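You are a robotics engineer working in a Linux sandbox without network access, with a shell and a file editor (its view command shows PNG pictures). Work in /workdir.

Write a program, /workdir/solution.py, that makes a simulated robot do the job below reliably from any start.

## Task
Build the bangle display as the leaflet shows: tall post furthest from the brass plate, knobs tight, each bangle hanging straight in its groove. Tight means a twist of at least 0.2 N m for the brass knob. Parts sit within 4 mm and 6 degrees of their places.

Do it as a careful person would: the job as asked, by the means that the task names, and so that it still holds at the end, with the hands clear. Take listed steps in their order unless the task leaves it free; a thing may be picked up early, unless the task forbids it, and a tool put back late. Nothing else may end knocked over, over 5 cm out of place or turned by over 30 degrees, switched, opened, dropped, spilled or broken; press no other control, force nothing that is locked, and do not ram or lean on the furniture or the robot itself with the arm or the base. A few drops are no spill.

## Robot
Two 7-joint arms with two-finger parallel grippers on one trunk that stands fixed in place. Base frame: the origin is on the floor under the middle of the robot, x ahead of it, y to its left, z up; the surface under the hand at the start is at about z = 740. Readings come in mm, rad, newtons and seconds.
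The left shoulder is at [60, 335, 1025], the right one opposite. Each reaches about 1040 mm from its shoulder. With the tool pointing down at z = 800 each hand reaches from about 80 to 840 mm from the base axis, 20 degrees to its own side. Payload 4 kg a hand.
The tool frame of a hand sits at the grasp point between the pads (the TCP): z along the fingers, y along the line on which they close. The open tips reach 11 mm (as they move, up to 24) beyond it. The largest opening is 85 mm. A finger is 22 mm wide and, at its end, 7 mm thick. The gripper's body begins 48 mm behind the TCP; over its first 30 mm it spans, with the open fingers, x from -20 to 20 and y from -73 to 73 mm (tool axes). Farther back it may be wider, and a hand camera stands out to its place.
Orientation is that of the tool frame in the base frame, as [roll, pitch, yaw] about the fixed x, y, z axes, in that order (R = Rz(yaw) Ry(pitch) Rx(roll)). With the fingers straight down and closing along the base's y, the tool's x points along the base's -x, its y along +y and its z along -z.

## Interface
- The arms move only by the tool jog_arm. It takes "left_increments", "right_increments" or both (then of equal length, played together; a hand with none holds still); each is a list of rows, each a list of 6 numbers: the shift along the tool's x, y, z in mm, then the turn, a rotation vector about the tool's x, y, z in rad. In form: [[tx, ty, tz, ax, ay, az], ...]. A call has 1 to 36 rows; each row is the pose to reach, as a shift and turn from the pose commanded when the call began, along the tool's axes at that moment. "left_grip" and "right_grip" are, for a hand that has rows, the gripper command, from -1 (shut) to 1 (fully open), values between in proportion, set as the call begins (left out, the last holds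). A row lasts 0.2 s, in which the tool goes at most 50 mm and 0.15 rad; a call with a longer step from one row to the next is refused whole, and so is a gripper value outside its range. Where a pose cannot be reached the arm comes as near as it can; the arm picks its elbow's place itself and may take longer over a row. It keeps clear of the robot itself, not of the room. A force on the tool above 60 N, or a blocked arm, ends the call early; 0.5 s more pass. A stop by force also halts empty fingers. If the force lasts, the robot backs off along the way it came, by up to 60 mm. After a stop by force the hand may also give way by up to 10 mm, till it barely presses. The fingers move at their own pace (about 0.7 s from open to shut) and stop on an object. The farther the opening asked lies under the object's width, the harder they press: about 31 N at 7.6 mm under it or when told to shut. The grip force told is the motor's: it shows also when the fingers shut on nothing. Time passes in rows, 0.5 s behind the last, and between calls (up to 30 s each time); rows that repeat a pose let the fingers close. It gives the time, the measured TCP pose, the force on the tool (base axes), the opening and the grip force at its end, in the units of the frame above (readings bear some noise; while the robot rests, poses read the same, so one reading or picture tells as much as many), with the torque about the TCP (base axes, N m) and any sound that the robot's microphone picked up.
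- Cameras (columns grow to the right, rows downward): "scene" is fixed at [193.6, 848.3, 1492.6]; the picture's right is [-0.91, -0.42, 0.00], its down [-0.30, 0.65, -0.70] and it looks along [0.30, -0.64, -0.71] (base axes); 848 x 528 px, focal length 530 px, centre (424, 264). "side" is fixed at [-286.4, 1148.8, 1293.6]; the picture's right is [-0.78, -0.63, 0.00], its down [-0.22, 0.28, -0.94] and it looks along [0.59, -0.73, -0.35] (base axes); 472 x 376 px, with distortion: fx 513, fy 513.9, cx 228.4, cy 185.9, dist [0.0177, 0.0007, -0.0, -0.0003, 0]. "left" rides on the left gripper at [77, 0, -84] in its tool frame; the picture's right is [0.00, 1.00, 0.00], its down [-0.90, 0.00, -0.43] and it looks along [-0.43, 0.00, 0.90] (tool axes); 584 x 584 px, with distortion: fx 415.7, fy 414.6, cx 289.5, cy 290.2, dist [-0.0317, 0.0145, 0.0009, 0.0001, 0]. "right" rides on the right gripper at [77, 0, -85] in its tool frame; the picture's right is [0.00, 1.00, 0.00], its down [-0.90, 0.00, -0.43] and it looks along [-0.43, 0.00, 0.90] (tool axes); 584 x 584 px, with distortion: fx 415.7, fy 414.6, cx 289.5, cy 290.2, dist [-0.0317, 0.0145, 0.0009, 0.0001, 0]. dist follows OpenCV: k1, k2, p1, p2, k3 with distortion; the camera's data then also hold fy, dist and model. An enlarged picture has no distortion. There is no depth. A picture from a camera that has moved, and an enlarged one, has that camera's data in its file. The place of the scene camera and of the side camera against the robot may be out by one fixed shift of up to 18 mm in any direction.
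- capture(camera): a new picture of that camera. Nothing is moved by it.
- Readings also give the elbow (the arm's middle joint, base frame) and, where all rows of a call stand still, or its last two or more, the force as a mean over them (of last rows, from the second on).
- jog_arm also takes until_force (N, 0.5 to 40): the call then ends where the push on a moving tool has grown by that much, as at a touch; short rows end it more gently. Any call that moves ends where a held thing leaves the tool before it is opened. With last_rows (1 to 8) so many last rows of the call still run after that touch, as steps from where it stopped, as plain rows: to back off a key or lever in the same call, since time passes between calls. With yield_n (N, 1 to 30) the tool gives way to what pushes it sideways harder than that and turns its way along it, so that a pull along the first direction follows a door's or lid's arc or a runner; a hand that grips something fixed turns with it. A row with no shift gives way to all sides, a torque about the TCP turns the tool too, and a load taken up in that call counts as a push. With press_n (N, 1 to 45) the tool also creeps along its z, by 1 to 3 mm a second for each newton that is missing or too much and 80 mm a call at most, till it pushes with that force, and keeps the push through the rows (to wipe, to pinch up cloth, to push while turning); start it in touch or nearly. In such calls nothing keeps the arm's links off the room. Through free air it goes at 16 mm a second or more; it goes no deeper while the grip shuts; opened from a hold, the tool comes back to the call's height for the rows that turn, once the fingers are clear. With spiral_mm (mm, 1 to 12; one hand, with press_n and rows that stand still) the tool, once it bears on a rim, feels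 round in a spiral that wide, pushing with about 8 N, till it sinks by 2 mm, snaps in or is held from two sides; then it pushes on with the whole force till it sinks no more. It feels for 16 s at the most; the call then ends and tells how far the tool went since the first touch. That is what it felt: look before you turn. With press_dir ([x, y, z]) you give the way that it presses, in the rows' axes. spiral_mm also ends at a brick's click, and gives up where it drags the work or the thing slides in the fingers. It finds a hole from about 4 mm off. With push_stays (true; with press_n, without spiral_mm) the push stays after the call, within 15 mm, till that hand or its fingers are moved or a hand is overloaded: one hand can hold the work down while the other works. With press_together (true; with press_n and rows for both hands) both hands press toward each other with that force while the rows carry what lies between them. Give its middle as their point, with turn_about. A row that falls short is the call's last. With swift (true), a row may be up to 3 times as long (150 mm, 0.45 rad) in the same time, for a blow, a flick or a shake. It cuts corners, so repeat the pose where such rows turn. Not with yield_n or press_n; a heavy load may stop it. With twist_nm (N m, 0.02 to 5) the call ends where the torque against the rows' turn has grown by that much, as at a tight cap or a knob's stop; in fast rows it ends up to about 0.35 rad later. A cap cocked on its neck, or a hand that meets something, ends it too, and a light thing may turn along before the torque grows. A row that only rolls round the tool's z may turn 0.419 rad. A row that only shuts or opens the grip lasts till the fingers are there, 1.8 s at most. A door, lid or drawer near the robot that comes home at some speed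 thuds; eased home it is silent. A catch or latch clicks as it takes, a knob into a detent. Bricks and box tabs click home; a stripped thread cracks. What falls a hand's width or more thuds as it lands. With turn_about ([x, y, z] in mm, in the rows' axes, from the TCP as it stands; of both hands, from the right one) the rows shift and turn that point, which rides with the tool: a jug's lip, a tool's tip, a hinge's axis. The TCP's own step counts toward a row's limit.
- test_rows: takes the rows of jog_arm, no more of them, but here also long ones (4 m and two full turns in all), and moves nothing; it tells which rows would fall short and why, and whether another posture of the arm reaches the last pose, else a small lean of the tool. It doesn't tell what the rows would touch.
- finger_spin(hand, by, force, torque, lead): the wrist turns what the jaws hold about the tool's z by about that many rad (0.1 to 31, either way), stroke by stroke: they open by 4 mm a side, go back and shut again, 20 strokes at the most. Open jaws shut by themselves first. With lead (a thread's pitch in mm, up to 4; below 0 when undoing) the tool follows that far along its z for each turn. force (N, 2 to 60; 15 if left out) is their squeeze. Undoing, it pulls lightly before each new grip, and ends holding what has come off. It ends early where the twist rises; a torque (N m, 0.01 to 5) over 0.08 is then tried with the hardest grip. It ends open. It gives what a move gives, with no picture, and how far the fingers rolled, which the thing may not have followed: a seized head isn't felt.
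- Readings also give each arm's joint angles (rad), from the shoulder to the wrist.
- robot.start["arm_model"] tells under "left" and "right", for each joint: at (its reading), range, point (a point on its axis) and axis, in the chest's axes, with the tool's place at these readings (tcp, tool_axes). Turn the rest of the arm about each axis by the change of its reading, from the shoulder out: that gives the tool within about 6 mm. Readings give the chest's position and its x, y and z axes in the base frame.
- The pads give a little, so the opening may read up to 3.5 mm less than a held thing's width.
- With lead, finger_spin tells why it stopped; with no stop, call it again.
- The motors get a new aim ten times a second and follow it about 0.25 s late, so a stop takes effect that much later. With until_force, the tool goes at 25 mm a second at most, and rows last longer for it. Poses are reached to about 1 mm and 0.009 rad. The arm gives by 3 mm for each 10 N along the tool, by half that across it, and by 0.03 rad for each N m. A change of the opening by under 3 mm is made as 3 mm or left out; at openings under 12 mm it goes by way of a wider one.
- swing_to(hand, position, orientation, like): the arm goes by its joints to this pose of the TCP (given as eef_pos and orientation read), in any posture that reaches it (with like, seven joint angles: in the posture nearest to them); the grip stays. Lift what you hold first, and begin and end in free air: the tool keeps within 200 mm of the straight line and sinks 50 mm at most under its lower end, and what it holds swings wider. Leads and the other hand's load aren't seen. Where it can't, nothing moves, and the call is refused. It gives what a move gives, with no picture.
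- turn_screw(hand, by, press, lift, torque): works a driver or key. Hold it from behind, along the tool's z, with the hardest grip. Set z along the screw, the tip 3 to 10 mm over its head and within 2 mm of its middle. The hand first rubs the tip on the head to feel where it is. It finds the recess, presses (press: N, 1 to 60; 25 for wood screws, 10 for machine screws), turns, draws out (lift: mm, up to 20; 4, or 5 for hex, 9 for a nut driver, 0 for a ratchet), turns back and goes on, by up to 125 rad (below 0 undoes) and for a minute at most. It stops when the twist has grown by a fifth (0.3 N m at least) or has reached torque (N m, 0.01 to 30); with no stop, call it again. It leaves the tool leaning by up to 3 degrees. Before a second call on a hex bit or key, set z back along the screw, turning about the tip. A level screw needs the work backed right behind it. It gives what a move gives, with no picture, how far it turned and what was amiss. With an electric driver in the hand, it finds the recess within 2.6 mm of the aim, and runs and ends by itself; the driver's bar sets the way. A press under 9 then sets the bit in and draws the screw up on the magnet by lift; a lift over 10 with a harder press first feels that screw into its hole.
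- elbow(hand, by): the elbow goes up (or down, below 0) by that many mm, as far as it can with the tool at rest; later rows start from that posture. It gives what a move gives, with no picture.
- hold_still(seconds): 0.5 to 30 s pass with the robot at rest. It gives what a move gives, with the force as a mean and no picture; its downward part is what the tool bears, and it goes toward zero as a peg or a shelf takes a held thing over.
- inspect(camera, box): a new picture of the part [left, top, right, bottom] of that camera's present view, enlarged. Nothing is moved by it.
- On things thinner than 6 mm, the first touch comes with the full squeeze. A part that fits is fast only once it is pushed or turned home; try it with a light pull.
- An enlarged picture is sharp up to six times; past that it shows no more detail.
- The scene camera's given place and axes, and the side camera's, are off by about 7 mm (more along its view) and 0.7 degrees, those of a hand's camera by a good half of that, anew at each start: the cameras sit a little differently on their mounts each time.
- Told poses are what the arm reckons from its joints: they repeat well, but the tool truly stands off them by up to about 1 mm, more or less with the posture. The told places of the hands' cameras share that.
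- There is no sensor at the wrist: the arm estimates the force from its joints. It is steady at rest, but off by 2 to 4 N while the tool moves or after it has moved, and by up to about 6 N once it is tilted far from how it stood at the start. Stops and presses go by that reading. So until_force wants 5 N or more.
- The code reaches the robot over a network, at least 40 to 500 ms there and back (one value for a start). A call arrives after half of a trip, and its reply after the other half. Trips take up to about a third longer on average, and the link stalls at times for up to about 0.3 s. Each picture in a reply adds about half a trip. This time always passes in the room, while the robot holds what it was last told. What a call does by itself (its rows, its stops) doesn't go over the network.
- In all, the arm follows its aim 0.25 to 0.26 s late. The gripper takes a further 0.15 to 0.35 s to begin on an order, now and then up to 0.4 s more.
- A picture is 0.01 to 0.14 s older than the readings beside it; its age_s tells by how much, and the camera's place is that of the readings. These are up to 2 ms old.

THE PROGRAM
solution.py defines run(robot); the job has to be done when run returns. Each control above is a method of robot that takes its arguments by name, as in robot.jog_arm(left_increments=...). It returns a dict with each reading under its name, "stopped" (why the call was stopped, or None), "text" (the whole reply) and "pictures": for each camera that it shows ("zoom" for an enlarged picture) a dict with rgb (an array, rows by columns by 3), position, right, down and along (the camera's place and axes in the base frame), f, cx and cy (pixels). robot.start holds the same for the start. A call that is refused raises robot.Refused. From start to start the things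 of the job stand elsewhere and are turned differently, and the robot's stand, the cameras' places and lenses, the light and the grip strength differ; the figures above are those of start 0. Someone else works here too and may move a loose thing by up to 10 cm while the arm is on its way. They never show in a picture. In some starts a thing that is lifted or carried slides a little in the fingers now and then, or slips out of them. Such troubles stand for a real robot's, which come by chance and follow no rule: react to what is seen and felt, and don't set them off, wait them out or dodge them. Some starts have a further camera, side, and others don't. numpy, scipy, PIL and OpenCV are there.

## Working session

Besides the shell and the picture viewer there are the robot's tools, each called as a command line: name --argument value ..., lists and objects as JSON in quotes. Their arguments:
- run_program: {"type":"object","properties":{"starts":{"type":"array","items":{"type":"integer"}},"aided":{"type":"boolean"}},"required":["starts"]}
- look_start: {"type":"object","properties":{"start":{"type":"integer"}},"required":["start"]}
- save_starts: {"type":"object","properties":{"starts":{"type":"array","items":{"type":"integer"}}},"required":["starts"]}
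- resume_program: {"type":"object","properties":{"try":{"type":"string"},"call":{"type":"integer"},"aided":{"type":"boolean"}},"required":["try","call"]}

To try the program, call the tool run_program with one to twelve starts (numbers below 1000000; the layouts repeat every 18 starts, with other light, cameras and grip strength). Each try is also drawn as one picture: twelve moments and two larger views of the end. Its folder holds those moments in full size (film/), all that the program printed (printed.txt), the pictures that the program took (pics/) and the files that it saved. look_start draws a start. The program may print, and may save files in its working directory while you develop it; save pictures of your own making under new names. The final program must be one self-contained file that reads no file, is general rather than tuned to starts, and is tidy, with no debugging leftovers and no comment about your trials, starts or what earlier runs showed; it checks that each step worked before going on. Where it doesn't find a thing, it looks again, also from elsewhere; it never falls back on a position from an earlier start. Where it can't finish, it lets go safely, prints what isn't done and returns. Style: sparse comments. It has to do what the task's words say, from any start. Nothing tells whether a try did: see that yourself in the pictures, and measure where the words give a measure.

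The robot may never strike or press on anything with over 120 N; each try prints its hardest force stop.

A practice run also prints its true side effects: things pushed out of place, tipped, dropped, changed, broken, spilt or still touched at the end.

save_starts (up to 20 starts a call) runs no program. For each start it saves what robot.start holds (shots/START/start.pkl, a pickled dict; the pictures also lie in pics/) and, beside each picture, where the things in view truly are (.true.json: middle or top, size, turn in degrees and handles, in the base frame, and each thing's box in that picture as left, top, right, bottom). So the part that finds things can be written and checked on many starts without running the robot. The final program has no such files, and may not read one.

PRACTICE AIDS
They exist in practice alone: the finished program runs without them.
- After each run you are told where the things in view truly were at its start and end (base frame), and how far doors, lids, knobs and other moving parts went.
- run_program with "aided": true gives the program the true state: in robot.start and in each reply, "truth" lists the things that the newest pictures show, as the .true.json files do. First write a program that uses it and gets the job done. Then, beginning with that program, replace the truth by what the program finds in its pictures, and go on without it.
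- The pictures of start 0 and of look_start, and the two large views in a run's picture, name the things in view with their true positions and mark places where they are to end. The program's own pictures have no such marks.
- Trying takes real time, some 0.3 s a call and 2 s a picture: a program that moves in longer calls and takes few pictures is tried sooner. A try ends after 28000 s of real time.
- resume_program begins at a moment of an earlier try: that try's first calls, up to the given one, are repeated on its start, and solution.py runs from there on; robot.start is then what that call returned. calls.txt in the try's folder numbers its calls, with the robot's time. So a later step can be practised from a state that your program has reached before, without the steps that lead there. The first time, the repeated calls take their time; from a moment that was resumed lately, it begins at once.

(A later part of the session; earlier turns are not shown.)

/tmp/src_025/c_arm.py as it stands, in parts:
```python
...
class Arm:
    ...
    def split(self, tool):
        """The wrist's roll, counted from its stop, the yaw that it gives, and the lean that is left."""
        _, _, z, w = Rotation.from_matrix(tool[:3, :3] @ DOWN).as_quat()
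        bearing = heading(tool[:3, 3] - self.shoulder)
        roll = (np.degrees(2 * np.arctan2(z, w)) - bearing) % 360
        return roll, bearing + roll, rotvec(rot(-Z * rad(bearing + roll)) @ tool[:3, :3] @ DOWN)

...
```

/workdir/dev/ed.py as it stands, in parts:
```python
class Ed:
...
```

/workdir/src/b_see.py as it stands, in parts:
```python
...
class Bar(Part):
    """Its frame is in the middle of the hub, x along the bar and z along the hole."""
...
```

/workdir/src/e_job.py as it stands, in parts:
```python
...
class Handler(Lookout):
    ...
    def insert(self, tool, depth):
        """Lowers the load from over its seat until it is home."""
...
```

```bash
cd /workdir/dev; for s in 144 146 150 152; do echo == $s; grep -h "CROWD\|press_=10\|TRUTH velvet.* 76[0-9]\.0)\|!!!!\|STUDY" ../runs/026_start$s/log.txt | sed 's/press_=\[[^]]*\]//; s/ elb.*//' | tr -s ' ' | cut -c1-150; done
```

```text
== 144
 TRUTH velvet bar (425.0, 554.0, 764.0) 1.0 0
 TRUTH velvet bar (426.0, 479.0, 764.0) 1.0 0
CROWD -74.9727794705528 [ 0.2 -36.1 -0. ] (424.9 552.8 763.6) yaw 0.3 tilt 0.7 (425.2 477.8 763.6) yaw 0.4 tilt 0.4
#65 111.5 jog_arm increm=13 press_=10 -> [426.2 516.8 805.2] yaw 180 lean 1 off [ 1.5 0.6 -0.7] F [0.8 1.7 9.5] o 18.9
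!!!!! the short bar: crowded
 TRUTH velvet bar (426.0, 530.0, 764.0) -2.0 0
 STUDY bar q 0.91 [425.5 528.6 762.7] z [ 0. 0. 10.] x [-10. 0.4 0. ] 0.8s
#87 153.3 jog_arm increm=9 press_=10 -> [427.5 551.8 805.8] yaw 178 lean 1 off [ 0.8 -1.6 0. ] F [ 0.4 -3.3 11.6] o 18.9
!!!!! the short bar: a bar had to be slid aside
 TRUTH velvet bar (427.0, 545.0, 764.0) -1.0 0
 STUDY bar q 0.82 [426.9 543.7 762.9] z [ 0. 0. 10.] x [-10. 0.3 0. ] 0.9s
!!!!! the short bar: it slipped out of the fingers
 TRUTH velvet bar (425.0, 545.0, 764.0) -1.0 0
 STUDY bar q 0.84 [424.7 543.9 762.6] z [ 0. 0. 10.] x [10. -0.3 -0. ] 0.9s
!!!!! The display is built.
== 146
 TRUTH velvet bar (445.0, 554.0, 764.0) -9.0 0
 TRUTH velvet bar (434.0, 480.0, 764.0) -9.0 0
CROWD -75.5008463148079 [ 5.4 38.1 -0. ] (434.0 478.3 763.5) yaw 171.9 tilt 0.0 (444.5 553.1 763.0) yaw 171.9 tilt 0.5
#62 118.9 jog_arm increm=13 press_=10 -> [440.8 514.2 805.8] yaw 172 lean 0 off [ 0.6 -1.7 0. ] F [-0.1 -3.4 10. ] o 18.5
!!!!! the short bar: crowded
 TRUTH velvet bar (445.0, 557.0, 764.0) -6.0 0
 TRUTH velvet bar (438.0, 513.0, 764.0) -3.0 0
#74 146.7 jog_arm increm=9 press_=10 -> [439.9 487.6 805.5] yaw 178 lean 0 off [ 1.1 -0.2 -0.5] F [-0.2 1. 11.5] o 18.5
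!!!!! the short bar: a bar had to be slid aside
 TRUTH velvet bar (439.0, 497.0, 764.0) -3.0 0
 STUDY bar q 0.82 [446.2 556. 763.6] z [-0. 0. 10.] x [-9.9 1. -0. ] 0.9s
 TRUTH velvet bar (438.0, 496.0, 764.0) -3.0 0
!!!!! The display is built.
== 150
 TRUTH velvet bar (560.0, 536.0, 764.0) 13.0 0
 TRUTH velvet bar (577.0, 463.0, 764.0) 13.0 0
CROWD 75.3176384545956 [-6.8 29.2 0. ] (577.8 463.7 764.1) yaw 13.1 tilt 0.6 (561.0 537.1 763.7) yaw 12.9 tilt 0.9
#58 95.3 jog_arm increm=10 press_=10 -> [572.5 491.7 806.1] yaw 193 lean 0 off [ 2.4 -0.5 -0.5] F [-0.3 -1.9 10.2] o 17.9
!!!!! the short bar: crowded
 TRUTH velvet bar (572.0, 491.0, 764.0) 13.0 0
 STUDY bar q 0.88 [561.1 536.9 763.2] z [-0. -0. 10.] x [9.7 2.3 0. ] 0.8s
#79 134.0 jog_arm increm=9 press_=10 -> [580.1 471.5 806.1] yaw 193 lean 1 off [ 1.8 4.3 -0.4] F [-0.8 5.4 10.5] o 18.8
!!!!! the short bar: a bar had to be slid aside
 TRUTH velvet bar (577.0, 469.0, 764.0) 11.0 0
 STUDY bar q 0.85 [578.3 469.4 763.1] z [-0. 0.1 10. ] x [9.8 1.9 0. ] 0.8s
!!!!! The display is built.
== 152
 TRUTH velvet bar (507.0, 452.0, 764.0) -5.0 0
 TRUTH velvet bar (501.0, 377.0, 764.0) -5.0 0
CROWD -75.2032096327422 [ 2.2 29.2 -0. ] (499.3 376.2 763.9) yaw 175.7 tilt 0.6 (505.2 451.1 763.6) yaw 175.7 tilt 1.0
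#59 94.6 jog_arm increm=10 press_=10 -> [504.7 406.2 805.8] yaw 175 lean 0 off [ 0.9 0.1 -0.2] F [-1. 0.5 11. ] o 18.0
!!!!! the short bar: crowded
 TRUTH velvet bar (504.0, 403.0, 764.0) -3.0 0
#71 118.0 jog_arm increm=9 press_=10 -> [503.5 377.8 805.9] yaw 178 lean 0 off [ 2. 0.3 -0.2] F [-0.1 0.3 10.7] o 17.7
!!!!! the short bar: a bar had to be slid aside
 TRUTH velvet bar (505.0, 381.0, 764.0) -1.0 0
 STUDY bar q 0.91 [506.2 451.2 763.5] z [ 0. 0. 10.] x [-10. 0.8 0. ] 0.8s
!!!!! The display is built.
```

```bash
cd /workdir; python3 - <<'E'
import sys; sys.path.insert(0,'dev')
from ed import Ed
e=Ed('src/e_job.py')
e('np.outer((-25, 25),','np.outer((-28, 28),')
b=Ed('src/b_see.py')
b('''class Bar(Part):
    """Its frame is in the middle of the hub, x along the bar and z along the hole."""''','''class Bar(Part):
    """Its frame is in the middle of the hub, x along the bar and z along the hole. `touch` has the fingertips on the hub."""''')
E
python3 dev/build.py final; rm -rf /tmp/src_027; cp -r src /tmp/src_027; cp solution.py /tmp/final_027.py; (cd dev; python3 mock.py 4 8)
```

```text
2028 lines
4 The display is built.
   robot 772s cpu 5s [ 313.9 -255.5  776.5] [ 530.9  509.  1219.2]
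8 The display is built.
   robot 770s cpu 4s [ 313.9 -320.3  776.5] [ 650.4  452.  1198.2]
```

run_program --starts '[151,153,154,155,156,157,158,159,160,161,166,170]'

```text
start 151: the program ran to its end; ended at 840 s after 439 calls; force stops 0; side effects: none; picture: runs/027_start151/film.png
truly, at the start (base frame, mm): display plinth middle [491.0, 145.0, 755.0], turned -107.0 degrees; short post middle [356.0, 395.0, 828.0], turned -89.0 degrees; velvet bar middle [484.0, 593.0, 761.0], turned 172.0 degrees; green chunky bangle middle [389.0, -148.0, 786.0], turned -91.0 degrees; green chunky bangle middle [492.0, -182.0, 786.0], turned -91.0 degrees; blue chunky bangle middle [494.0, -86.0, 786.0], turned -91.0 degrees; blue chunky bangle middle [391.0, -54.0, 786.0], turned -91.0 degrees; purple chunky bangle middle [388.0, -212.0, 786.0], turned -91.0 degrees; purple chunky bangle middle [493.0, -119.0, 786.0], turned -91.0 degrees; tall post middle [506.0, 398.0, 873.0], turned -89.0 degrees; velvet bar middle [429.0, 471.0, 764.0], turned 1.0 degrees; red chunky bangle middle [390.0, -86.0, 786.0], turned -91.0 degrees; red chunky bangle middle [492.0, -214.0, 786.0], turned -91.0 degrees; orange chunky bangle middle [493.0, -151.0, 786.0], turned -91.0 degrees; orange chunky bangle middle [388.0, -180.0, 786.0], turned -91.0 degrees; yellow chunky bangle middle [495.0, -54.0, 786.0], turned -91.0 degrees
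truly, at the end (base frame, mm): display plinth middle [491.0, 145.0, 755.0], turned -107.0 degrees; short post middle [445.0, 159.0, 827.0], turned -107.0 degrees; velvet bar middle [537.0, 131.0, 967.0], turned 74.0 degrees; green chunky bangle middle [432.0, 116.0, 862.0], turned -106.0 degrees; green chunky bangle middle [457.0, 202.0, 862.0], turned -106.0 degrees; blue chunky bangle middle [422.0, 84.0, 862.0], turned -107.0 degrees; blue chunky bangle middle [467.0, 234.0, 862.0], turned -106.0 degrees; purple chunky bangle middle [476.0, 266.0, 862.0], turned -106.0 degrees; purple chunky bangle middle [413.0, 52.0, 862.0], turned -107.0 degrees; tall post middle [537.0, 132.0, 872.0], turned -106.0 degrees; velvet bar middle [445.0, 159.0, 877.0], turned -107.0 degrees; red chunky bangle middle [549.0, 174.0, 952.0], turned -106.0 degrees; red chunky bangle middle [524.0, 88.0, 952.0], turned -105.0 degrees; orange chunky bangle middle [558.0, 206.0, 952.0], turned -105.0 degrees; orange chunky bangle middle [515.0, 57.0, 952.0], turned -106.0 degrees; yellow chunky bangle middle [506.0, 25.0, 952.0], turned -106.0 degrees
the short knob: it slipped out of the fingers
The display is built.

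start 153: the program ran to its end; ended at 875 s after 442 calls; force stops 0; side effects: none; picture: runs/027_start153/film.png
truly, at the start (base frame, mm): display plinth middle [488.0, 207.0, 755.0], turned -104.0 degrees; short post middle [414.0, 399.0, 828.0], turned -86.0 degrees; velvet bar middle [478.0, 554.0, 764.0], turned 4.0 degrees; green chunky bangle middle [410.0, -127.0, 786.0], turned -92.0 degrees; green chunky bangle middle [513.0, -161.0, 786.0], turned -92.0 degrees; blue chunky bangle middle [516.0, -66.0, 786.0], turned -92.0 degrees; blue chunky bangle middle [413.0, -32.0, 786.0], turned -92.0 degrees; purple chunky bangle middle [409.0, -191.0, 786.0], turned -92.0 degrees; purple chunky bangle middle [515.0, -99.0, 786.0], turned -92.0 degrees; tall post middle [564.0, 409.0, 873.0], turned -86.0 degrees; velvet bar middle [484.0, 479.0, 764.0], turned 4.0 degrees; red chunky bangle middle [412.0, -64.0, 786.0], turned -92.0 degrees; red chunky bangle middle [513.0, -193.0, 786.0], turned -92.0 degrees; orange chunky bangle middle [514.0, -131.0, 786.0], turned -92.0 degrees; orange chunky bangle middle [409.0, -159.0, 786.0], turned -92.0 degrees; yellow chunky bangle middle [517.0, -34.0, 786.0], turned -92.0 degrees
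truly, at the end (base frame, mm): display plinth middle [488.0, 207.0, 755.0], turned -104.0 degrees; short post middle [441.0, 219.0, 827.0], turned -103.0 degrees; velvet bar middle [534.0, 195.0, 967.0], turned -104.0 degrees; green chunky bangle middle [431.0, 175.0, 862.0], turned -104.0 degrees; green chunky bangle middle [453.0, 262.0, 862.0], turned -104.0 degrees; blue chunky bangle middle [461.0, 295.0, 862.0], turned -104.0 degrees; blue chunky bangle middle [422.0, 143.0, 862.0], turned -104.0 degrees; purple chunky bangle middle [469.0, 326.0, 862.0], turned -103.0 degrees; purple chunky bangle middle [413.0, 111.0, 862.0], turned -105.0 degrees; tall post middle [534.0, 195.0, 872.0], turned -106.0 degrees; velvet bar middle [441.0, 219.0, 877.0], turned -104.0 degrees; red chunky bangle middle [545.0, 238.0, 952.0], turned -104.0 degrees; red chunky bangle middle [523.0, 152.0, 952.0], turned -104.0 degrees; orange chunky bangle middle [516.0, 120.0, 952.0], turned -104.0 degrees; orange chunky bangle middle [553.0, 271.0, 952.0], turned -104.0 degrees; yellow chunky bangle middle [508.0, 88.0, 952.0], turned -104.0 degrees
the tall post: the tall post is not where it was
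The display is built.

start 154: the program ran to its end; ended at 820 s after 395 calls; force stops 0; side effects: none; picture: runs/027_start154/film.png
truly, at the start (base frame, mm): display plinth middle [550.0, 177.0, 755.0], turned -109.0 degrees; short post middle [434.0, 403.0, 828.0], turned -84.0 degrees; velvet bar middle [495.0, 560.0, 764.0], turned 6.0 degrees; green chunky bangle middle [434.0, -139.0, 786.0], turned -88.0 degrees; green chunky bangle middle [539.0, -168.0, 786.0], turned -88.0 degrees; blue chunky bangle middle [537.0, -72.0, 786.0], turned -88.0 degrees; blue chunky bangle middle [432.0, -44.0, 786.0], turned -88.0 degrees; purple chunky bangle middle [436.0, -203.0, 786.0], turned -88.0 degrees; purple chunky bangle middle [537.0, -106.0, 786.0], turned -88.0 degrees; tall post middle [584.0, 418.0, 873.0], turned -84.0 degrees; velvet bar middle [502.0, 485.0, 764.0], turned 6.0 degrees; red chunky bangle middle [433.0, -76.0, 786.0], turned -88.0 degrees; red chunky bangle middle [540.0, -200.0, 786.0], turned -88.0 degrees; orange chunky bangle middle [538.0, -138.0, 786.0], turned -88.0 degrees; orange chunky bangle middle [435.0, -171.0, 786.0], turned -88.0 degrees; yellow chunky bangle middle [536.0, -40.0, 786.0], turned -88.0 degrees
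truly, at the end (base frame, mm): display plinth middle [550.0, 177.0, 755.0], turned -109.0 degrees; short post middle [505.0, 193.0, 827.0], turned -109.0 degrees; velvet bar middle [595.0, 162.0, 967.0], turned -109.0 degrees; green chunky bangle middle [519.0, 236.0, 862.0], turned -109.0 degrees; green chunky bangle middle [490.0, 151.0, 862.0], turned -109.0 degrees; blue chunky bangle middle [530.0, 267.0, 862.0], turned -109.0 degrees; blue chunky bangle middle [478.0, 119.0, 862.0], turned -110.0 degrees; purple chunky bangle middle [541.0, 298.0, 862.0], turned -109.0 degrees; purple chunky bangle middle [468.0, 88.0, 862.0], turned -111.0 degrees; tall post middle [595.0, 162.0, 872.0], turned -108.0 degrees; velvet bar middle [504.0, 193.0, 877.0], turned -109.0 degrees; red chunky bangle middle [609.0, 204.0, 952.0], turned -108.0 degrees; red chunky bangle middle [581.0, 120.0, 952.0], turned -108.0 degrees; orange chunky bangle middle [620.0, 235.0, 952.0], turned -109.0 degrees; orange chunky bangle middle [570.0, 89.0, 952.0], turned -109.0 degrees; yellow chunky bangle middle [560.0, 57.0, 952.0], turned -108.0 degrees
The display is built.

start 155: the program ran to its end; ended at 990 s after 416 calls; force stops 0; side effects: none; picture: runs/027_start155/film.png
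truly, at the start (base frame, mm): display plinth middle [525.0, 197.0, 755.0], turned -83.0 degrees; short post middle [432.0, 409.0, 828.0], turned -96.0 degrees; velvet bar middle [523.0, 551.0, 764.0], turned -6.0 degrees; green chunky bangle middle [438.0, -130.0, 786.0], turned -88.0 degrees; green chunky bangle middle [544.0, -158.0, 786.0], turned -88.0 degrees; blue chunky bangle middle [540.0, -62.0, 786.0], turned -88.0 degrees; blue chunky bangle middle [435.0, -36.0, 786.0], turned -88.0 degrees; purple chunky bangle middle [441.0, -194.0, 786.0], turned -88.0 degrees; purple chunky bangle middle [541.0, -95.0, 786.0], turned -88.0 degrees; tall post middle [582.0, 393.0, 873.0], turned -96.0 degrees; velvet bar middle [371.0, 388.0, 764.0], turned -99.0 degrees; red chunky bangle middle [436.0, -68.0, 786.0], turned -88.0 degrees; red chunky bangle middle [545.0, -190.0, 786.0], turned -88.0 degrees; orange chunky bangle middle [542.0, -127.0, 786.0], turned -88.0 degrees; orange chunky bangle middle [440.0, -162.0, 786.0], turned -88.0 degrees; yellow chunky bangle middle [538.0, -30.0, 786.0], turned -88.0 degrees
truly, at the end (base frame, mm): display plinth middle [525.0, 197.0, 755.0], turned -83.0 degrees; short post middle [477.0, 192.0, 827.0], turned -83.0 degrees; velvet bar middle [478.0, 192.0, 877.0], turned -83.0 degrees; green chunky bangle middle [472.0, 236.0, 862.0], turned -82.0 degrees; green chunky bangle middle [483.0, 147.0, 862.0], turned -83.0 degrees; blue chunky bangle middle [468.0, 269.0, 862.0], turned -83.0 degrees; blue chunky bangle middle [487.0, 114.0, 862.0], turned -83.0 degrees; purple chunky bangle middle [464.0, 303.0, 862.0], turned -82.0 degrees; purple chunky bangle middle [491.0, 81.0, 862.0], turned -83.0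 degrees; tall post middle [573.0, 203.0, 872.0], turned -82.0 degrees; velvet bar middle [573.0, 203.0, 967.0], turned 96.0 degrees; red chunky bangle middle [568.0, 248.0, 952.0], turned -84.0 degrees; red chunky bangle middle [577.0, 159.0, 952.0], turned -84.0 degrees; orange chunky bangle middle [581.0, 126.0, 952.0], turned -84.0 degrees; orange chunky bangle middle [565.0, 280.0, 952.0], turned -84.0 degrees; yellow chunky bangle middle [584.0, 94.0, 952.0], turned -84.0 degrees
The display is built.

start 156: the program ran to its end; ended at 809 s after 436 calls; force stops 0; side effects: none; picture: runs/027_start156/film.png
truly, at the start (base frame, mm): display plinth middle [536.0, 114.0, 755.0], turned -102.0 degrees; short post middle [465.0, 347.0, 828.0], turned -94.0 degrees; velvet bar middle [551.0, 491.0, 764.0], turned -4.0 degrees; green chunky bangle middle [470.0, -191.0, 786.0], turned -84.0 degrees; green chunky bangle middle [577.0, -212.0, 786.0], turned -84.0 degrees; blue chunky bangle middle [567.0, -116.0, 786.0], turned -84.0 degrees; blue chunky bangle middle [461.0, -97.0, 786.0], turned -84.0 degrees; purple chunky bangle middle [477.0, -255.0, 786.0], turned -84.0 degrees; purple chunky bangle middle [571.0, -150.0, 786.0], turned -84.0 degrees; tall post middle [615.0, 336.0, 873.0], turned -94.0 degrees; velvet bar middle [505.0, 429.0, 764.0], turned -10.0 degrees; red chunky bangle middle [464.0, -129.0, 786.0], turned -84.0 degrees; red chunky bangle middle [581.0, -244.0, 786.0], turned -84.0 degrees; orange chunky bangle middle [574.0, -181.0, 786.0], turned -84.0 degrees; orange chunky bangle middle [474.0, -223.0, 786.0], turned -84.0 degrees; yellow chunky bangle middle [564.0, -85.0, 786.0], turned -84.0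 degrees
truly, at the end (base frame, mm): display plinth middle [536.0, 114.0, 755.0], turned -102.0 degrees; short post middle [489.0, 124.0, 827.0], turned -100.0 degrees; velvet bar middle [583.0, 104.0, 967.0], turned -101.0 degrees; green chunky bangle middle [480.0, 80.0, 862.0], turned -101.0 degrees; green chunky bangle middle [498.0, 167.0, 862.0], turned -101.0 degrees; blue chunky bangle middle [505.0, 200.0, 862.0], turned -102.0 degrees; blue chunky bangle middle [473.0, 47.0, 862.0], turned -102.0 degrees; purple chunky bangle middle [512.0, 232.0, 862.0], turned -102.0 degrees; purple chunky bangle middle [466.0, 15.0, 862.0], turned -101.0 degrees; tall post middle [583.0, 104.0, 872.0], turned -101.0 degrees; velvet bar middle [489.0, 123.0, 877.0], turned -102.0 degrees; red chunky bangle middle [592.0, 148.0, 952.0], turned -101.0 degrees; red chunky bangle middle [575.0, 61.0, 952.0], turned -101.0 degrees; orange chunky bangle middle [598.0, 182.0, 952.0], turned -101.0 degrees; orange chunky bangle middle [568.0, 28.0, 952.0], turned -100.0 degrees; yellow chunky bangle middle [562.0, -5.0, 952.0], turned -101.0 degrees
the short knob: it slipped out of the fingers
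The display is built.

start 157: the program ran to its end; ended at 739 s after 406 calls; force stops 0; side effects: none; picture: runs/027_start157/film.png
truly, at the start (base frame, mm): display plinth middle [469.0, 145.0, 755.0], turned -60.0 degrees; short post middle [379.0, 400.0, 828.0], turned -95.0 degrees; velvet bar middle [405.0, 566.0, 764.0], turned -178.0 degrees; green chunky bangle middle [402.0, -153.0, 786.0], turned -86.0 degrees; green chunky bangle middle [508.0, -177.0, 786.0], turned -86.0 degrees; blue chunky bangle middle [501.0, -81.0, 786.0], turned -86.0 degrees; blue chunky bangle middle [395.0, -59.0, 786.0], turned -86.0 degrees; purple chunky bangle middle [407.0, -217.0, 786.0], turned -86.0 degrees; purple chunky bangle middle [503.0, -114.0, 786.0], turned -86.0 degrees; tall post middle [529.0, 387.0, 873.0], turned -95.0 degrees; velvet bar middle [460.0, 468.0, 764.0], turned -5.0 degrees; red chunky bangle middle [397.0, -90.0, 786.0], turned -86.0 degrees; red chunky bangle middle [511.0, -209.0, 786.0], turned -86.0 degrees; orange chunky bangle middle [506.0, -146.0, 786.0], turned -86.0 degrees; orange chunky bangle middle [404.0, -185.0, 786.0], turned -86.0 degrees; yellow chunky bangle middle [498.0, -49.0, 786.0], turned -86.0 degrees
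truly, at the end (base frame, mm): display plinth middle [469.0, 145.0, 755.0], turned -60.0 degrees; short post middle [427.0, 121.0, 827.0], turned -59.0 degrees; velvet bar middle [510.0, 170.0, 967.0], turned 121.0 degrees; green chunky bangle middle [450.0, 83.0, 862.0], turned -59.0 degrees; green chunky bangle middle [404.0, 160.0, 862.0], turned -59.0 degrees; blue chunky bangle middle [387.0, 189.0, 862.0], turned -58.0 degrees; blue chunky bangle middle [468.0, 54.0, 862.0], turned -59.0 degrees; purple chunky bangle middle [371.0, 216.0, 862.0], turned -59.0 degrees; purple chunky bangle middle [485.0, 25.0, 862.0], turned -60.0 degrees; tall post middle [510.0, 169.0, 872.0], turned -59.0 degrees; velvet bar middle [428.0, 121.0, 877.0], turned -59.0 degrees; red chunky bangle middle [487.0, 208.0, 952.0], turned -59.0 degrees; red chunky bangle middle [533.0, 131.0, 952.0], turned -59.0 degrees; orange chunky bangle middle [470.0, 237.0, 952.0], turned -59.0 degrees; orange chunky bangle middle [550.0, 103.0, 952.0], turned -59.0 degrees; yellow chunky bangle middle [567.0, 75.0, 952.0], turned -58.0 degrees
The display is built.

start 158: the program ran to its end; ended at 775 s after 414 calls; force stops 0; side effects: none; picture: runs/027_start158/film.png
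truly, at the start (base frame, mm): display plinth middle [500.0, 175.0, 755.0], turned -66.0 degrees; short post middle [343.0, 405.0, 828.0], turned -89.0 degrees; velvet bar middle [416.0, 555.0, 764.0], turned 1.0 degrees; green chunky bangle middle [427.0, -133.0, 786.0], turned -98.0 degrees; green chunky bangle middle [526.0, -180.0, 786.0], turned -98.0 degrees; blue chunky bangle middle [540.0, -85.0, 786.0], turned -98.0 degrees; blue chunky bangle middle [441.0, -39.0, 786.0], turned -98.0 degrees; purple chunky bangle middle [418.0, -196.0, 786.0], turned -98.0 degrees; purple chunky bangle middle [535.0, -118.0, 786.0], turned -98.0 degrees; tall post middle [493.0, 406.0, 873.0], turned -89.0 degrees; velvet bar middle [417.0, 480.0, 764.0], turned 1.0 degrees; red chunky bangle middle [436.0, -71.0, 786.0], turned -98.0 degrees; red chunky bangle middle [521.0, -211.0, 786.0], turned -98.0 degrees; orange chunky bangle middle [530.0, -149.0, 786.0], turned -98.0 degrees; orange chunky bangle middle [423.0, -165.0, 786.0], turned -98.0 degrees; yellow chunky bangle middle [544.0, -53.0, 786.0], turned -98.0 degrees
truly, at the end (base frame, mm): display plinth middle [500.0, 175.0, 755.0], turned -66.0 degrees; short post middle [456.0, 156.0, 827.0], turned -66.0 degrees; velvet bar middle [544.0, 195.0, 967.0], turned -66.0 degrees; green chunky bangle middle [473.0, 115.0, 862.0], turned -68.0 degrees; green chunky bangle middle [438.0, 197.0, 862.0], turned -67.0 degrees; blue chunky bangle middle [425.0, 228.0, 862.0], turned -66.0 degrees; blue chunky bangle middle [487.0, 84.0, 862.0], turned -67.0 degrees; purple chunky bangle middle [412.0, 258.0, 862.0], turned -68.0 degrees; purple chunky bangle middle [500.0, 53.0, 862.0], turned -67.0 degrees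; tall post middle [544.0, 194.0, 872.0], turned -65.0 degrees; velvet bar middle [456.0, 155.0, 877.0], turned -67.0 degrees; red chunky bangle middle [562.0, 153.0, 952.0], turned -66.0 degrees; red chunky bangle middle [525.0, 236.0, 952.0], turned -67.0 degrees; orange chunky bangle middle [512.0, 266.0, 952.0], turned -67.0 degrees; orange chunky bangle middle [575.0, 124.0, 952.0], turned -67.0 degrees; yellow chunky bangle middle [588.0, 93.0, 952.0], turned -67.0 degrees
The display is built.

start 159: the program ran to its end; ended at 823 s after 409 calls; force stops 0; side effects: none; picture: runs/027_start159/film.png
truly, at the start (base frame, mm): display plinth middle [516.0, 181.0, 755.0], turned -67.0 degrees; short post middle [367.0, 403.0, 828.0], turned -95.0 degrees; velvet bar middle [430.0, 558.0, 764.0], turned 165.0 degrees; green chunky bangle middle [448.0, -127.0, 786.0], turned -93.0 degrees; green chunky bangle middle [550.0, -164.0, 786.0], turned -93.0 degrees; blue chunky bangle middle [555.0, -68.0, 786.0], turned -93.0 degrees; blue chunky bangle middle [453.0, -32.0, 786.0], turned -93.0 degrees; purple chunky bangle middle [445.0, -191.0, 786.0], turned -93.0 degrees; purple chunky bangle middle [554.0, -102.0, 786.0], turned -93.0 degrees; tall post middle [517.0, 391.0, 873.0], turned -95.0 degrees; velvet bar middle [448.0, 471.0, 764.0], turned -5.0 degrees; red chunky bangle middle [452.0, -64.0, 786.0], turned -93.0 degrees; red chunky bangle middle [549.0, -196.0, 786.0], turned -93.0 degrees; orange chunky bangle middle [552.0, -134.0, 786.0], turned -93.0 degrees; orange chunky bangle middle [447.0, -159.0, 786.0], turned -93.0 degrees; yellow chunky bangle middle [557.0, -36.0, 786.0], turned -93.0 degrees
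truly, at the end (base frame, mm): display plinth middle [516.0, 181.0, 755.0], turned -67.0 degrees; short post middle [472.0, 162.0, 827.0], turned -65.0 degrees; velvet bar middle [560.0, 200.0, 967.0], turned 113.0 degrees; green chunky bangle middle [489.0, 120.0, 862.0], turned -68.0 degrees; green chunky bangle middle [455.0, 204.0, 862.0], turned -67.0 degrees; blue chunky bangle middle [442.0, 235.0, 862.0], turned -67.0 degrees; blue chunky bangle middle [502.0, 90.0, 862.0], turned -68.0 degrees; purple chunky bangle middle [430.0, 265.0, 862.0], turned -67.0 degrees; purple chunky bangle middle [514.0, 59.0, 862.0], turned -68.0 degrees; tall post middle [560.0, 200.0, 872.0], turned -65.0 degrees; velvet bar middle [472.0, 162.0, 877.0], turned -68.0 degrees; red chunky bangle middle [543.0, 241.0, 952.0], turned -68.0 degrees; red chunky bangle middle [577.0, 159.0, 952.0], turned -68.0 degrees; orange chunky bangle middle [530.0, 272.0, 952.0], turned -67.0 degrees; orange chunky bangle middle [590.0, 128.0, 952.0], turned -68.0 degrees; yellow chunky bangle middle [602.0, 98.0, 952.0], turned -67.0 degrees
The display is built.

start 160: the program ran to its end; ended at 846 s after 394 calls; force stops 0; side effects: none; picture: runs/027_start160/film.png
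truly, at the start (base frame, mm): display plinth middle [503.0, 154.0, 755.0], turned -73.0 degrees; short post middle [352.0, 409.0, 828.0], turned -97.0 degrees; velvet bar middle [433.0, 574.0, 764.0], turned 12.0 degrees; green chunky bangle middle [412.0, -134.0, 786.0], turned -93.0 degrees; green chunky bangle middle [515.0, -171.0, 786.0], turned -93.0 degrees; blue chunky bangle middle [519.0, -75.0, 786.0], turned -93.0 degrees; blue chunky bangle middle [417.0, -39.0, 786.0], turned -93.0 degrees; purple chunky bangle middle [409.0, -198.0, 786.0], turned -93.0 degrees; purple chunky bangle middle [517.0, -108.0, 786.0], turned -93.0 degrees; tall post middle [501.0, 390.0, 873.0], turned -97.0 degrees; velvet bar middle [436.0, 474.0, 764.0], turned -7.0 degrees; red chunky bangle middle [415.0, -71.0, 786.0], turned -93.0 degrees; red chunky bangle middle [513.0, -203.0, 786.0], turned -93.0 degrees; orange chunky bangle middle [516.0, -140.0, 786.0], turned -93.0 degrees; orange chunky bangle middle [411.0, -166.0, 786.0], turned -93.0 degrees; yellow chunky bangle middle [521.0, -43.0, 786.0], turned -93.0 degrees
truly, at the end (base frame, mm): display plinth middle [503.0, 154.0, 755.0], turned -73.0 degrees; short post middle [457.0, 139.0, 827.0], turned -73.0 degrees; velvet bar middle [550.0, 168.0, 967.0], turned -72.0 degrees; green chunky bangle middle [471.0, 96.0, 862.0], turned -73.0 degrees; green chunky bangle middle [444.0, 182.0, 862.0], turned -72.0 degrees; blue chunky bangle middle [435.0, 214.0, 862.0], turned -72.0 degrees; blue chunky bangle middle [481.0, 65.0, 862.0], turned -72.0 degrees; purple chunky bangle middle [425.0, 246.0, 862.0], turned -72.0 degrees; purple chunky bangle middle [491.0, 34.0, 862.0], turned -73.0 degrees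; tall post middle [549.0, 168.0, 872.0], turned -72.0 degrees; velvet bar middle [458.0, 139.0, 877.0], turned -73.0 degrees; red chunky bangle middle [536.0, 211.0, 952.0], turned -72.0 degrees; red chunky bangle middle [563.0, 125.0, 952.0], turned -72.0 degrees; orange chunky bangle middle [574.0, 94.0, 952.0], turned -72.0 degrees; orange chunky bangle middle [525.0, 242.0, 952.0], turned -72.0 degrees; yellow chunky bangle middle [584.0, 63.0, 952.0], turned -72.0 degrees
The display is built.

start 161: the program ran to its end; ended at 991 s after 538 calls; force stops 0; side effects: none; picture: runs/027_start161/film.png
truly, at the start (base frame, mm): display plinth middle [529.0, 98.0, 755.0], turned -72.0 degrees; short post middle [431.0, 335.0, 828.0], turned -75.0 degrees; velvet bar middle [410.0, 508.0, 764.0], turned -172.0 degrees; green chunky bangle middle [393.0, -185.0, 786.0], turned -92.0 degrees; green chunky bangle middle [495.0, -221.0, 786.0], turned -92.0 degrees; blue chunky bangle middle [499.0, -125.0, 786.0], turned -92.0 degrees; blue chunky bangle middle [397.0, -90.0, 786.0], turned -92.0 degrees; purple chunky bangle middle [390.0, -248.0, 786.0], turned -92.0 degrees; purple chunky bangle middle [498.0, -158.0, 786.0], turned -92.0 degrees; tall post middle [576.0, 374.0, 873.0], turned -75.0 degrees; velvet bar middle [484.0, 427.0, 764.0], turned 15.0 degrees; red chunky bangle middle [395.0, -122.0, 786.0], turned -92.0 degrees; red chunky bangle middle [494.0, -253.0, 786.0], turned -92.0 degrees; orange chunky bangle middle [496.0, -190.0, 786.0], turned -92.0 degrees; orange chunky bangle middle [391.0, -216.0, 786.0], turned -92.0 degrees; yellow chunky bangle middle [500.0, -93.0, 786.0], turned -92.0 degrees
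truly, at the end (base frame, mm): display plinth middle [529.0, 98.0, 755.0], turned -72.0 degrees; short post middle [483.0, 83.0, 827.0], turned -72.0 degrees; velvet bar middle [575.0, 113.0, 967.0], turned 107.0 degrees; green chunky bangle middle [498.0, 41.0, 862.0], turned -71.0 degrees; green chunky bangle middle [469.0, 126.0, 862.0], turned -71.0 degrees; blue chunky bangle middle [508.0, 10.0, 862.0], turned -71.0 degrees; blue chunky bangle middle [459.0, 157.0, 862.0], turned -72.0 degrees; purple chunky bangle middle [448.0, 189.0, 862.0], turned -71.0 degrees; purple chunky bangle middle [519.0, -22.0, 862.0], turned -72.0 degrees; tall post middle [575.0, 113.0, 872.0], turned -71.0 degrees; velvet bar middle [484.0, 83.0, 877.0], turned -71.0 degrees; red chunky bangle middle [562.0, 156.0, 952.0], turned -73.0 degrees; red chunky bangle middle [588.0, 70.0, 952.0], turned -73.0 degrees; orange chunky bangle middle [597.0, 38.0, 952.0], turned -73.0 degrees; orange chunky bangle middle [552.0, 187.0, 952.0], turned -73.0 degrees; yellow chunky bangle middle [607.0, 7.0, 952.0], turned -73.0 degrees
the short knob: it slipped out of the fingers
the short knob: the fingers met something at the knob
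The display is built.

start 166: the program ran to its end; ended at 891 s after 430 calls; force stops 0; side effects: none; picture: runs/027_start166/film.png
truly, at the start (base frame, mm): display plinth middle [470.0, 173.0, 755.0], turned -83.0 degrees; short post middle [330.0, 357.0, 828.0], turned -89.0 degrees; velvet bar middle [402.0, 509.0, 764.0], turned 1.0 degrees; green chunky bangle middle [389.0, -180.0, 786.0], turned -99.0 degrees; green chunky bangle middle [487.0, -227.0, 786.0], turned -99.0 degrees; blue chunky bangle middle [501.0, -133.0, 786.0], turned -99.0 degrees; blue chunky bangle middle [403.0, -87.0, 786.0], turned -99.0 degrees; purple chunky bangle middle [380.0, -244.0, 786.0], turned -99.0 degrees; purple chunky bangle middle [497.0, -166.0, 786.0], turned -99.0 degrees; tall post middle [480.0, 360.0, 873.0], turned -89.0 degrees; velvet bar middle [381.0, 443.0, 764.0], turned 2.0 degrees; red chunky bangle middle [398.0, -118.0, 786.0], turned -99.0 degrees; red chunky bangle middle [482.0, -259.0, 786.0], turned -99.0 degrees; orange chunky bangle middle [492.0, -197.0, 786.0], turned -99.0 degrees; orange chunky bangle middle [384.0, -212.0, 786.0], turned -99.0 degrees; yellow chunky bangle middle [506.0, -101.0, 786.0], turned -99.0 degrees
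truly, at the end (base frame, mm): display plinth middle [470.0, 173.0, 755.0], turned -83.0 degrees; short post middle [422.0, 167.0, 827.0], turned -82.0 degrees; velvet bar middle [517.0, 179.0, 967.0], turned -82.0 degrees; green chunky bangle middle [427.0, 123.0, 862.0], turned -83.0 degrees; green chunky bangle middle [416.0, 212.0, 862.0], turned -83.0 degrees; blue chunky bangle middle [412.0, 245.0, 862.0], turned -81.0 degrees; blue chunky bangle middle [431.0, 90.0, 862.0], turned -83.0 degrees; purple chunky bangle middle [409.0, 278.0, 862.0], turned -83.0 degrees; purple chunky bangle middle [435.0, 58.0, 862.0], turned -83.0 degrees; tall post middle [517.0, 179.0, 872.0], turned -84.0 degrees; velvet bar middle [422.0, 167.0, 877.0], turned -83.0 degrees; red chunky bangle middle [511.0, 224.0, 952.0], turned -82.0 degrees; red chunky bangle middle [524.0, 135.0, 952.0], turned -82.0 degrees; orange chunky bangle middle [528.0, 102.0, 952.0], turned -82.0 degrees; orange chunky bangle middle [506.0, 257.0, 952.0], turned -81.0 degrees; yellow chunky bangle middle [533.0, 70.0, 952.0], turned -82.0 degrees
The display is built.

start 170: the program ran to its end; ended at 1013 s after 421 calls; force stops 0; side effects: none; picture: runs/027_start170/film.png
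truly, at the start (base frame, mm): display plinth middle [591.0, 103.0, 755.0], turned -95.0 degrees; short post middle [420.0, 308.0, 828.0], turned -95.0 degrees; velvet bar middle [507.0, 452.0, 764.0], turned -5.0 degrees; green chunky bangle middle [423.0, -246.0, 786.0], turned -78.0 degrees; green chunky bangle middle [531.0, -255.0, 786.0], turned -78.0 degrees; blue chunky bangle middle [511.0, -161.0, 786.0], turned -78.0 degrees; blue chunky bangle middle [403.0, -153.0, 786.0], turned -78.0 degrees; purple chunky bangle middle [436.0, -308.0, 786.0], turned -78.0 degrees; purple chunky bangle middle [518.0, -194.0, 786.0], turned -78.0 degrees; tall post middle [570.0, 296.0, 873.0], turned -95.0 degrees; velvet bar middle [501.0, 377.0, 764.0], turned -5.0 degrees; red chunky bangle middle [409.0, -184.0, 786.0], turned -78.0 degrees; red chunky bangle middle [538.0, -286.0, 786.0], turned -78.0 degrees; orange chunky bangle middle [525.0, -225.0, 786.0], turned -78.0 degrees; orange chunky bangle middle [429.0, -277.0, 786.0], turned -78.0 degrees; yellow chunky bangle middle [504.0, -130.0, 786.0], turned -78.0 degrees
truly, at the end (base frame, mm): display plinth middle [591.0, 103.0, 755.0], turned -95.0 degrees; short post middle [544.0, 108.0, 827.0], turned -94.0 degrees; velvet bar middle [639.0, 99.0, 967.0], turned -95.0 degrees; green chunky bangle middle [547.0, 153.0, 862.0], turned -95.0 degrees; green chunky bangle middle [540.0, 63.0, 862.0], turned -94.0 degrees; blue chunky bangle middle [550.0, 185.0, 862.0], turned -95.0 degrees; blue chunky bangle middle [537.0, 30.0, 862.0], turned -95.0 degrees; purple chunky bangle middle [553.0, 218.0, 862.0], turned -96.0 degrees; purple chunky bangle middle [534.0, -4.0, 862.0], turned -95.0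 degrees; tall post middle [639.0, 99.0, 872.0], turned -95.0 degrees; velvet bar middle [543.0, 107.0, 877.0], turned -95.0 degrees; red chunky bangle middle [643.0, 143.0, 952.0], turned -95.0 degrees; red chunky bangle middle [635.0, 54.0, 952.0], turned -95.0 degrees; orange chunky bangle middle [631.0, 21.0, 952.0], turned -95.0 degrees; orange chunky bangle middle [646.0, 177.0, 952.0], turned -96.0 degrees; yellow chunky bangle middle [629.0, -11.0, 952.0], turned -95.0 degrees
The display is built.
```

```bash
cd /workdir; cmp solution.py /tmp/final_027.py && cmp solution.py runs/027_start151/solution.py && echo "solution.py = the file that ran"; cat dev/t33.py; ls runs/027_start161; ls runs/027_start161/pics | tail -4; grep -c finger_spin runs/027_start*/calls.txt; grep finger_spin runs/027_start161/calls.txt | cut -c1-260
```

```text
solution.py = the file that ran
from h import *
import sys
ims=[]
for r in sorted(glob.glob('/workdir/runs/022_*')):
    F=sorted(glob.glob(r+'/pics/*_left.png'),key=lambda f:int(f.split('/')[-1].split('_')[0]))
    im=np.array(Image.open(F[-1]).convert('RGB')); cv2.putText(im,r[-3:],(4,28),0,1,(255,0,255),2); ims.append(im)
sheet(ims,4,380)
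calls.txt
film
film.png
pics
printed.txt
solution.py
591_left.json
591_left.png
593_left.json
593_left.png
runs/027_start151/calls.txt:4
runs/027_start153/calls.txt:4
runs/027_start154/calls.txt:4
runs/027_start155/calls.txt:4
runs/027_start156/calls.txt:4
runs/027_start157/calls.txt:4
runs/027_start158/calls.txt:4
runs/027_start159/calls.txt:4
runs/027_start160/calls.txt:4
runs/027_start161/calls.txt:4
runs/027_start166/calls.txt:4
runs/027_start170/calls.txt:4
253 483.5 s finger_spin
255 499.4 s finger_spin
307 643.6 s finger_spin
309 659.1 s finger_spin
```

```bash
cd /workdir; python3 - <<'E'
import glob, numpy as np, cv2
from PIL import Image
ims=[]
for d in sorted(glob.glob('runs/027_start*')):
    F=sorted(glob.glob(d+'/pics/*_left.png'),key=lambda f:int(f.split('/')[-1].split('_')[0]))
    im=np.array(Image.open(F[-1]).convert('RGB'))[20:500,50:530].copy()
    cv2.putText(im,d[-3:],(6,26),0,.9,(255,0,255),2); ims.append(cv2.resize(im,(400,400),interpolation=cv2.INTER_AREA))
Image.fromarray(np.vstack([np.hstack(ims[i:i+4]) for i in range(0,12,4)])).save('/tmp/end027.png')
E
```

```text
(no output)
```

View /tmp/end027.png

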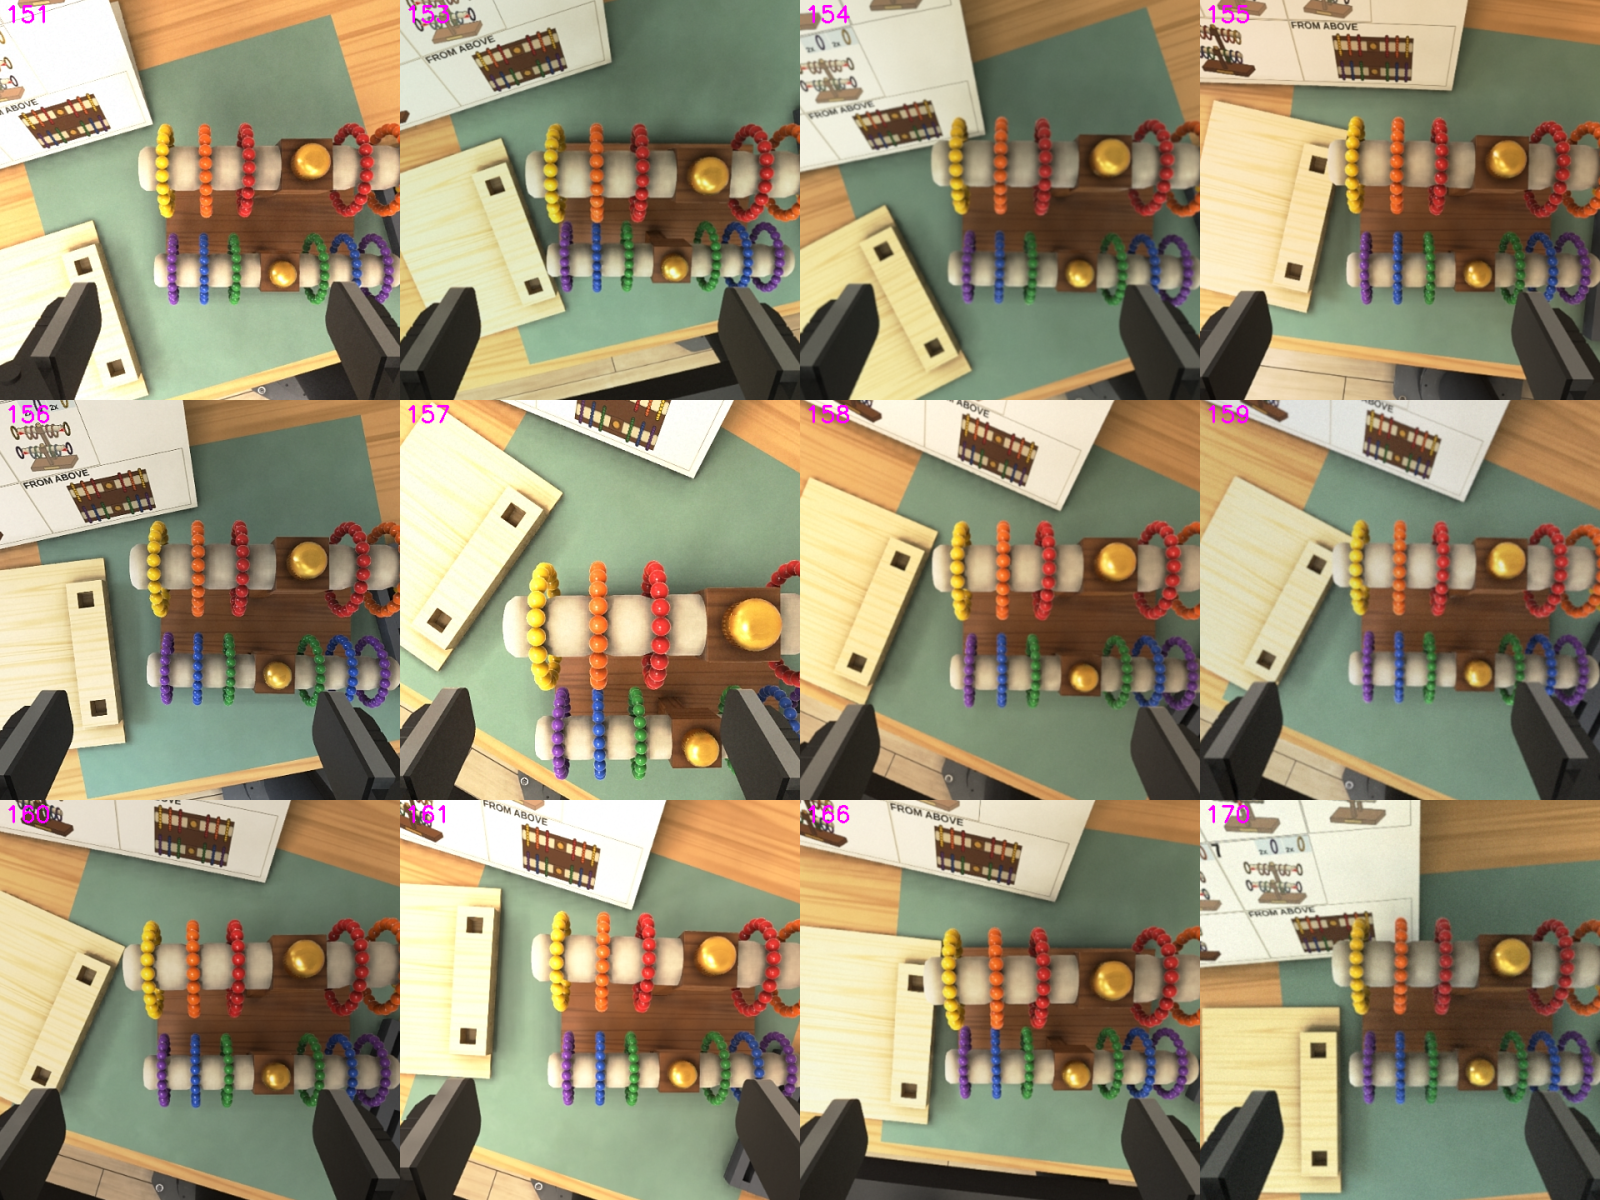

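```bash
cd /workdir && cmp solution.py /tmp/final_027.py && echo same && python3 -m py_compile solution.py && wc -l solution.py && grep -nE "open\(|pickle|truth|imwrite|np\.load|json" solution.py | head
```

```text
same
2028 solution.py
```

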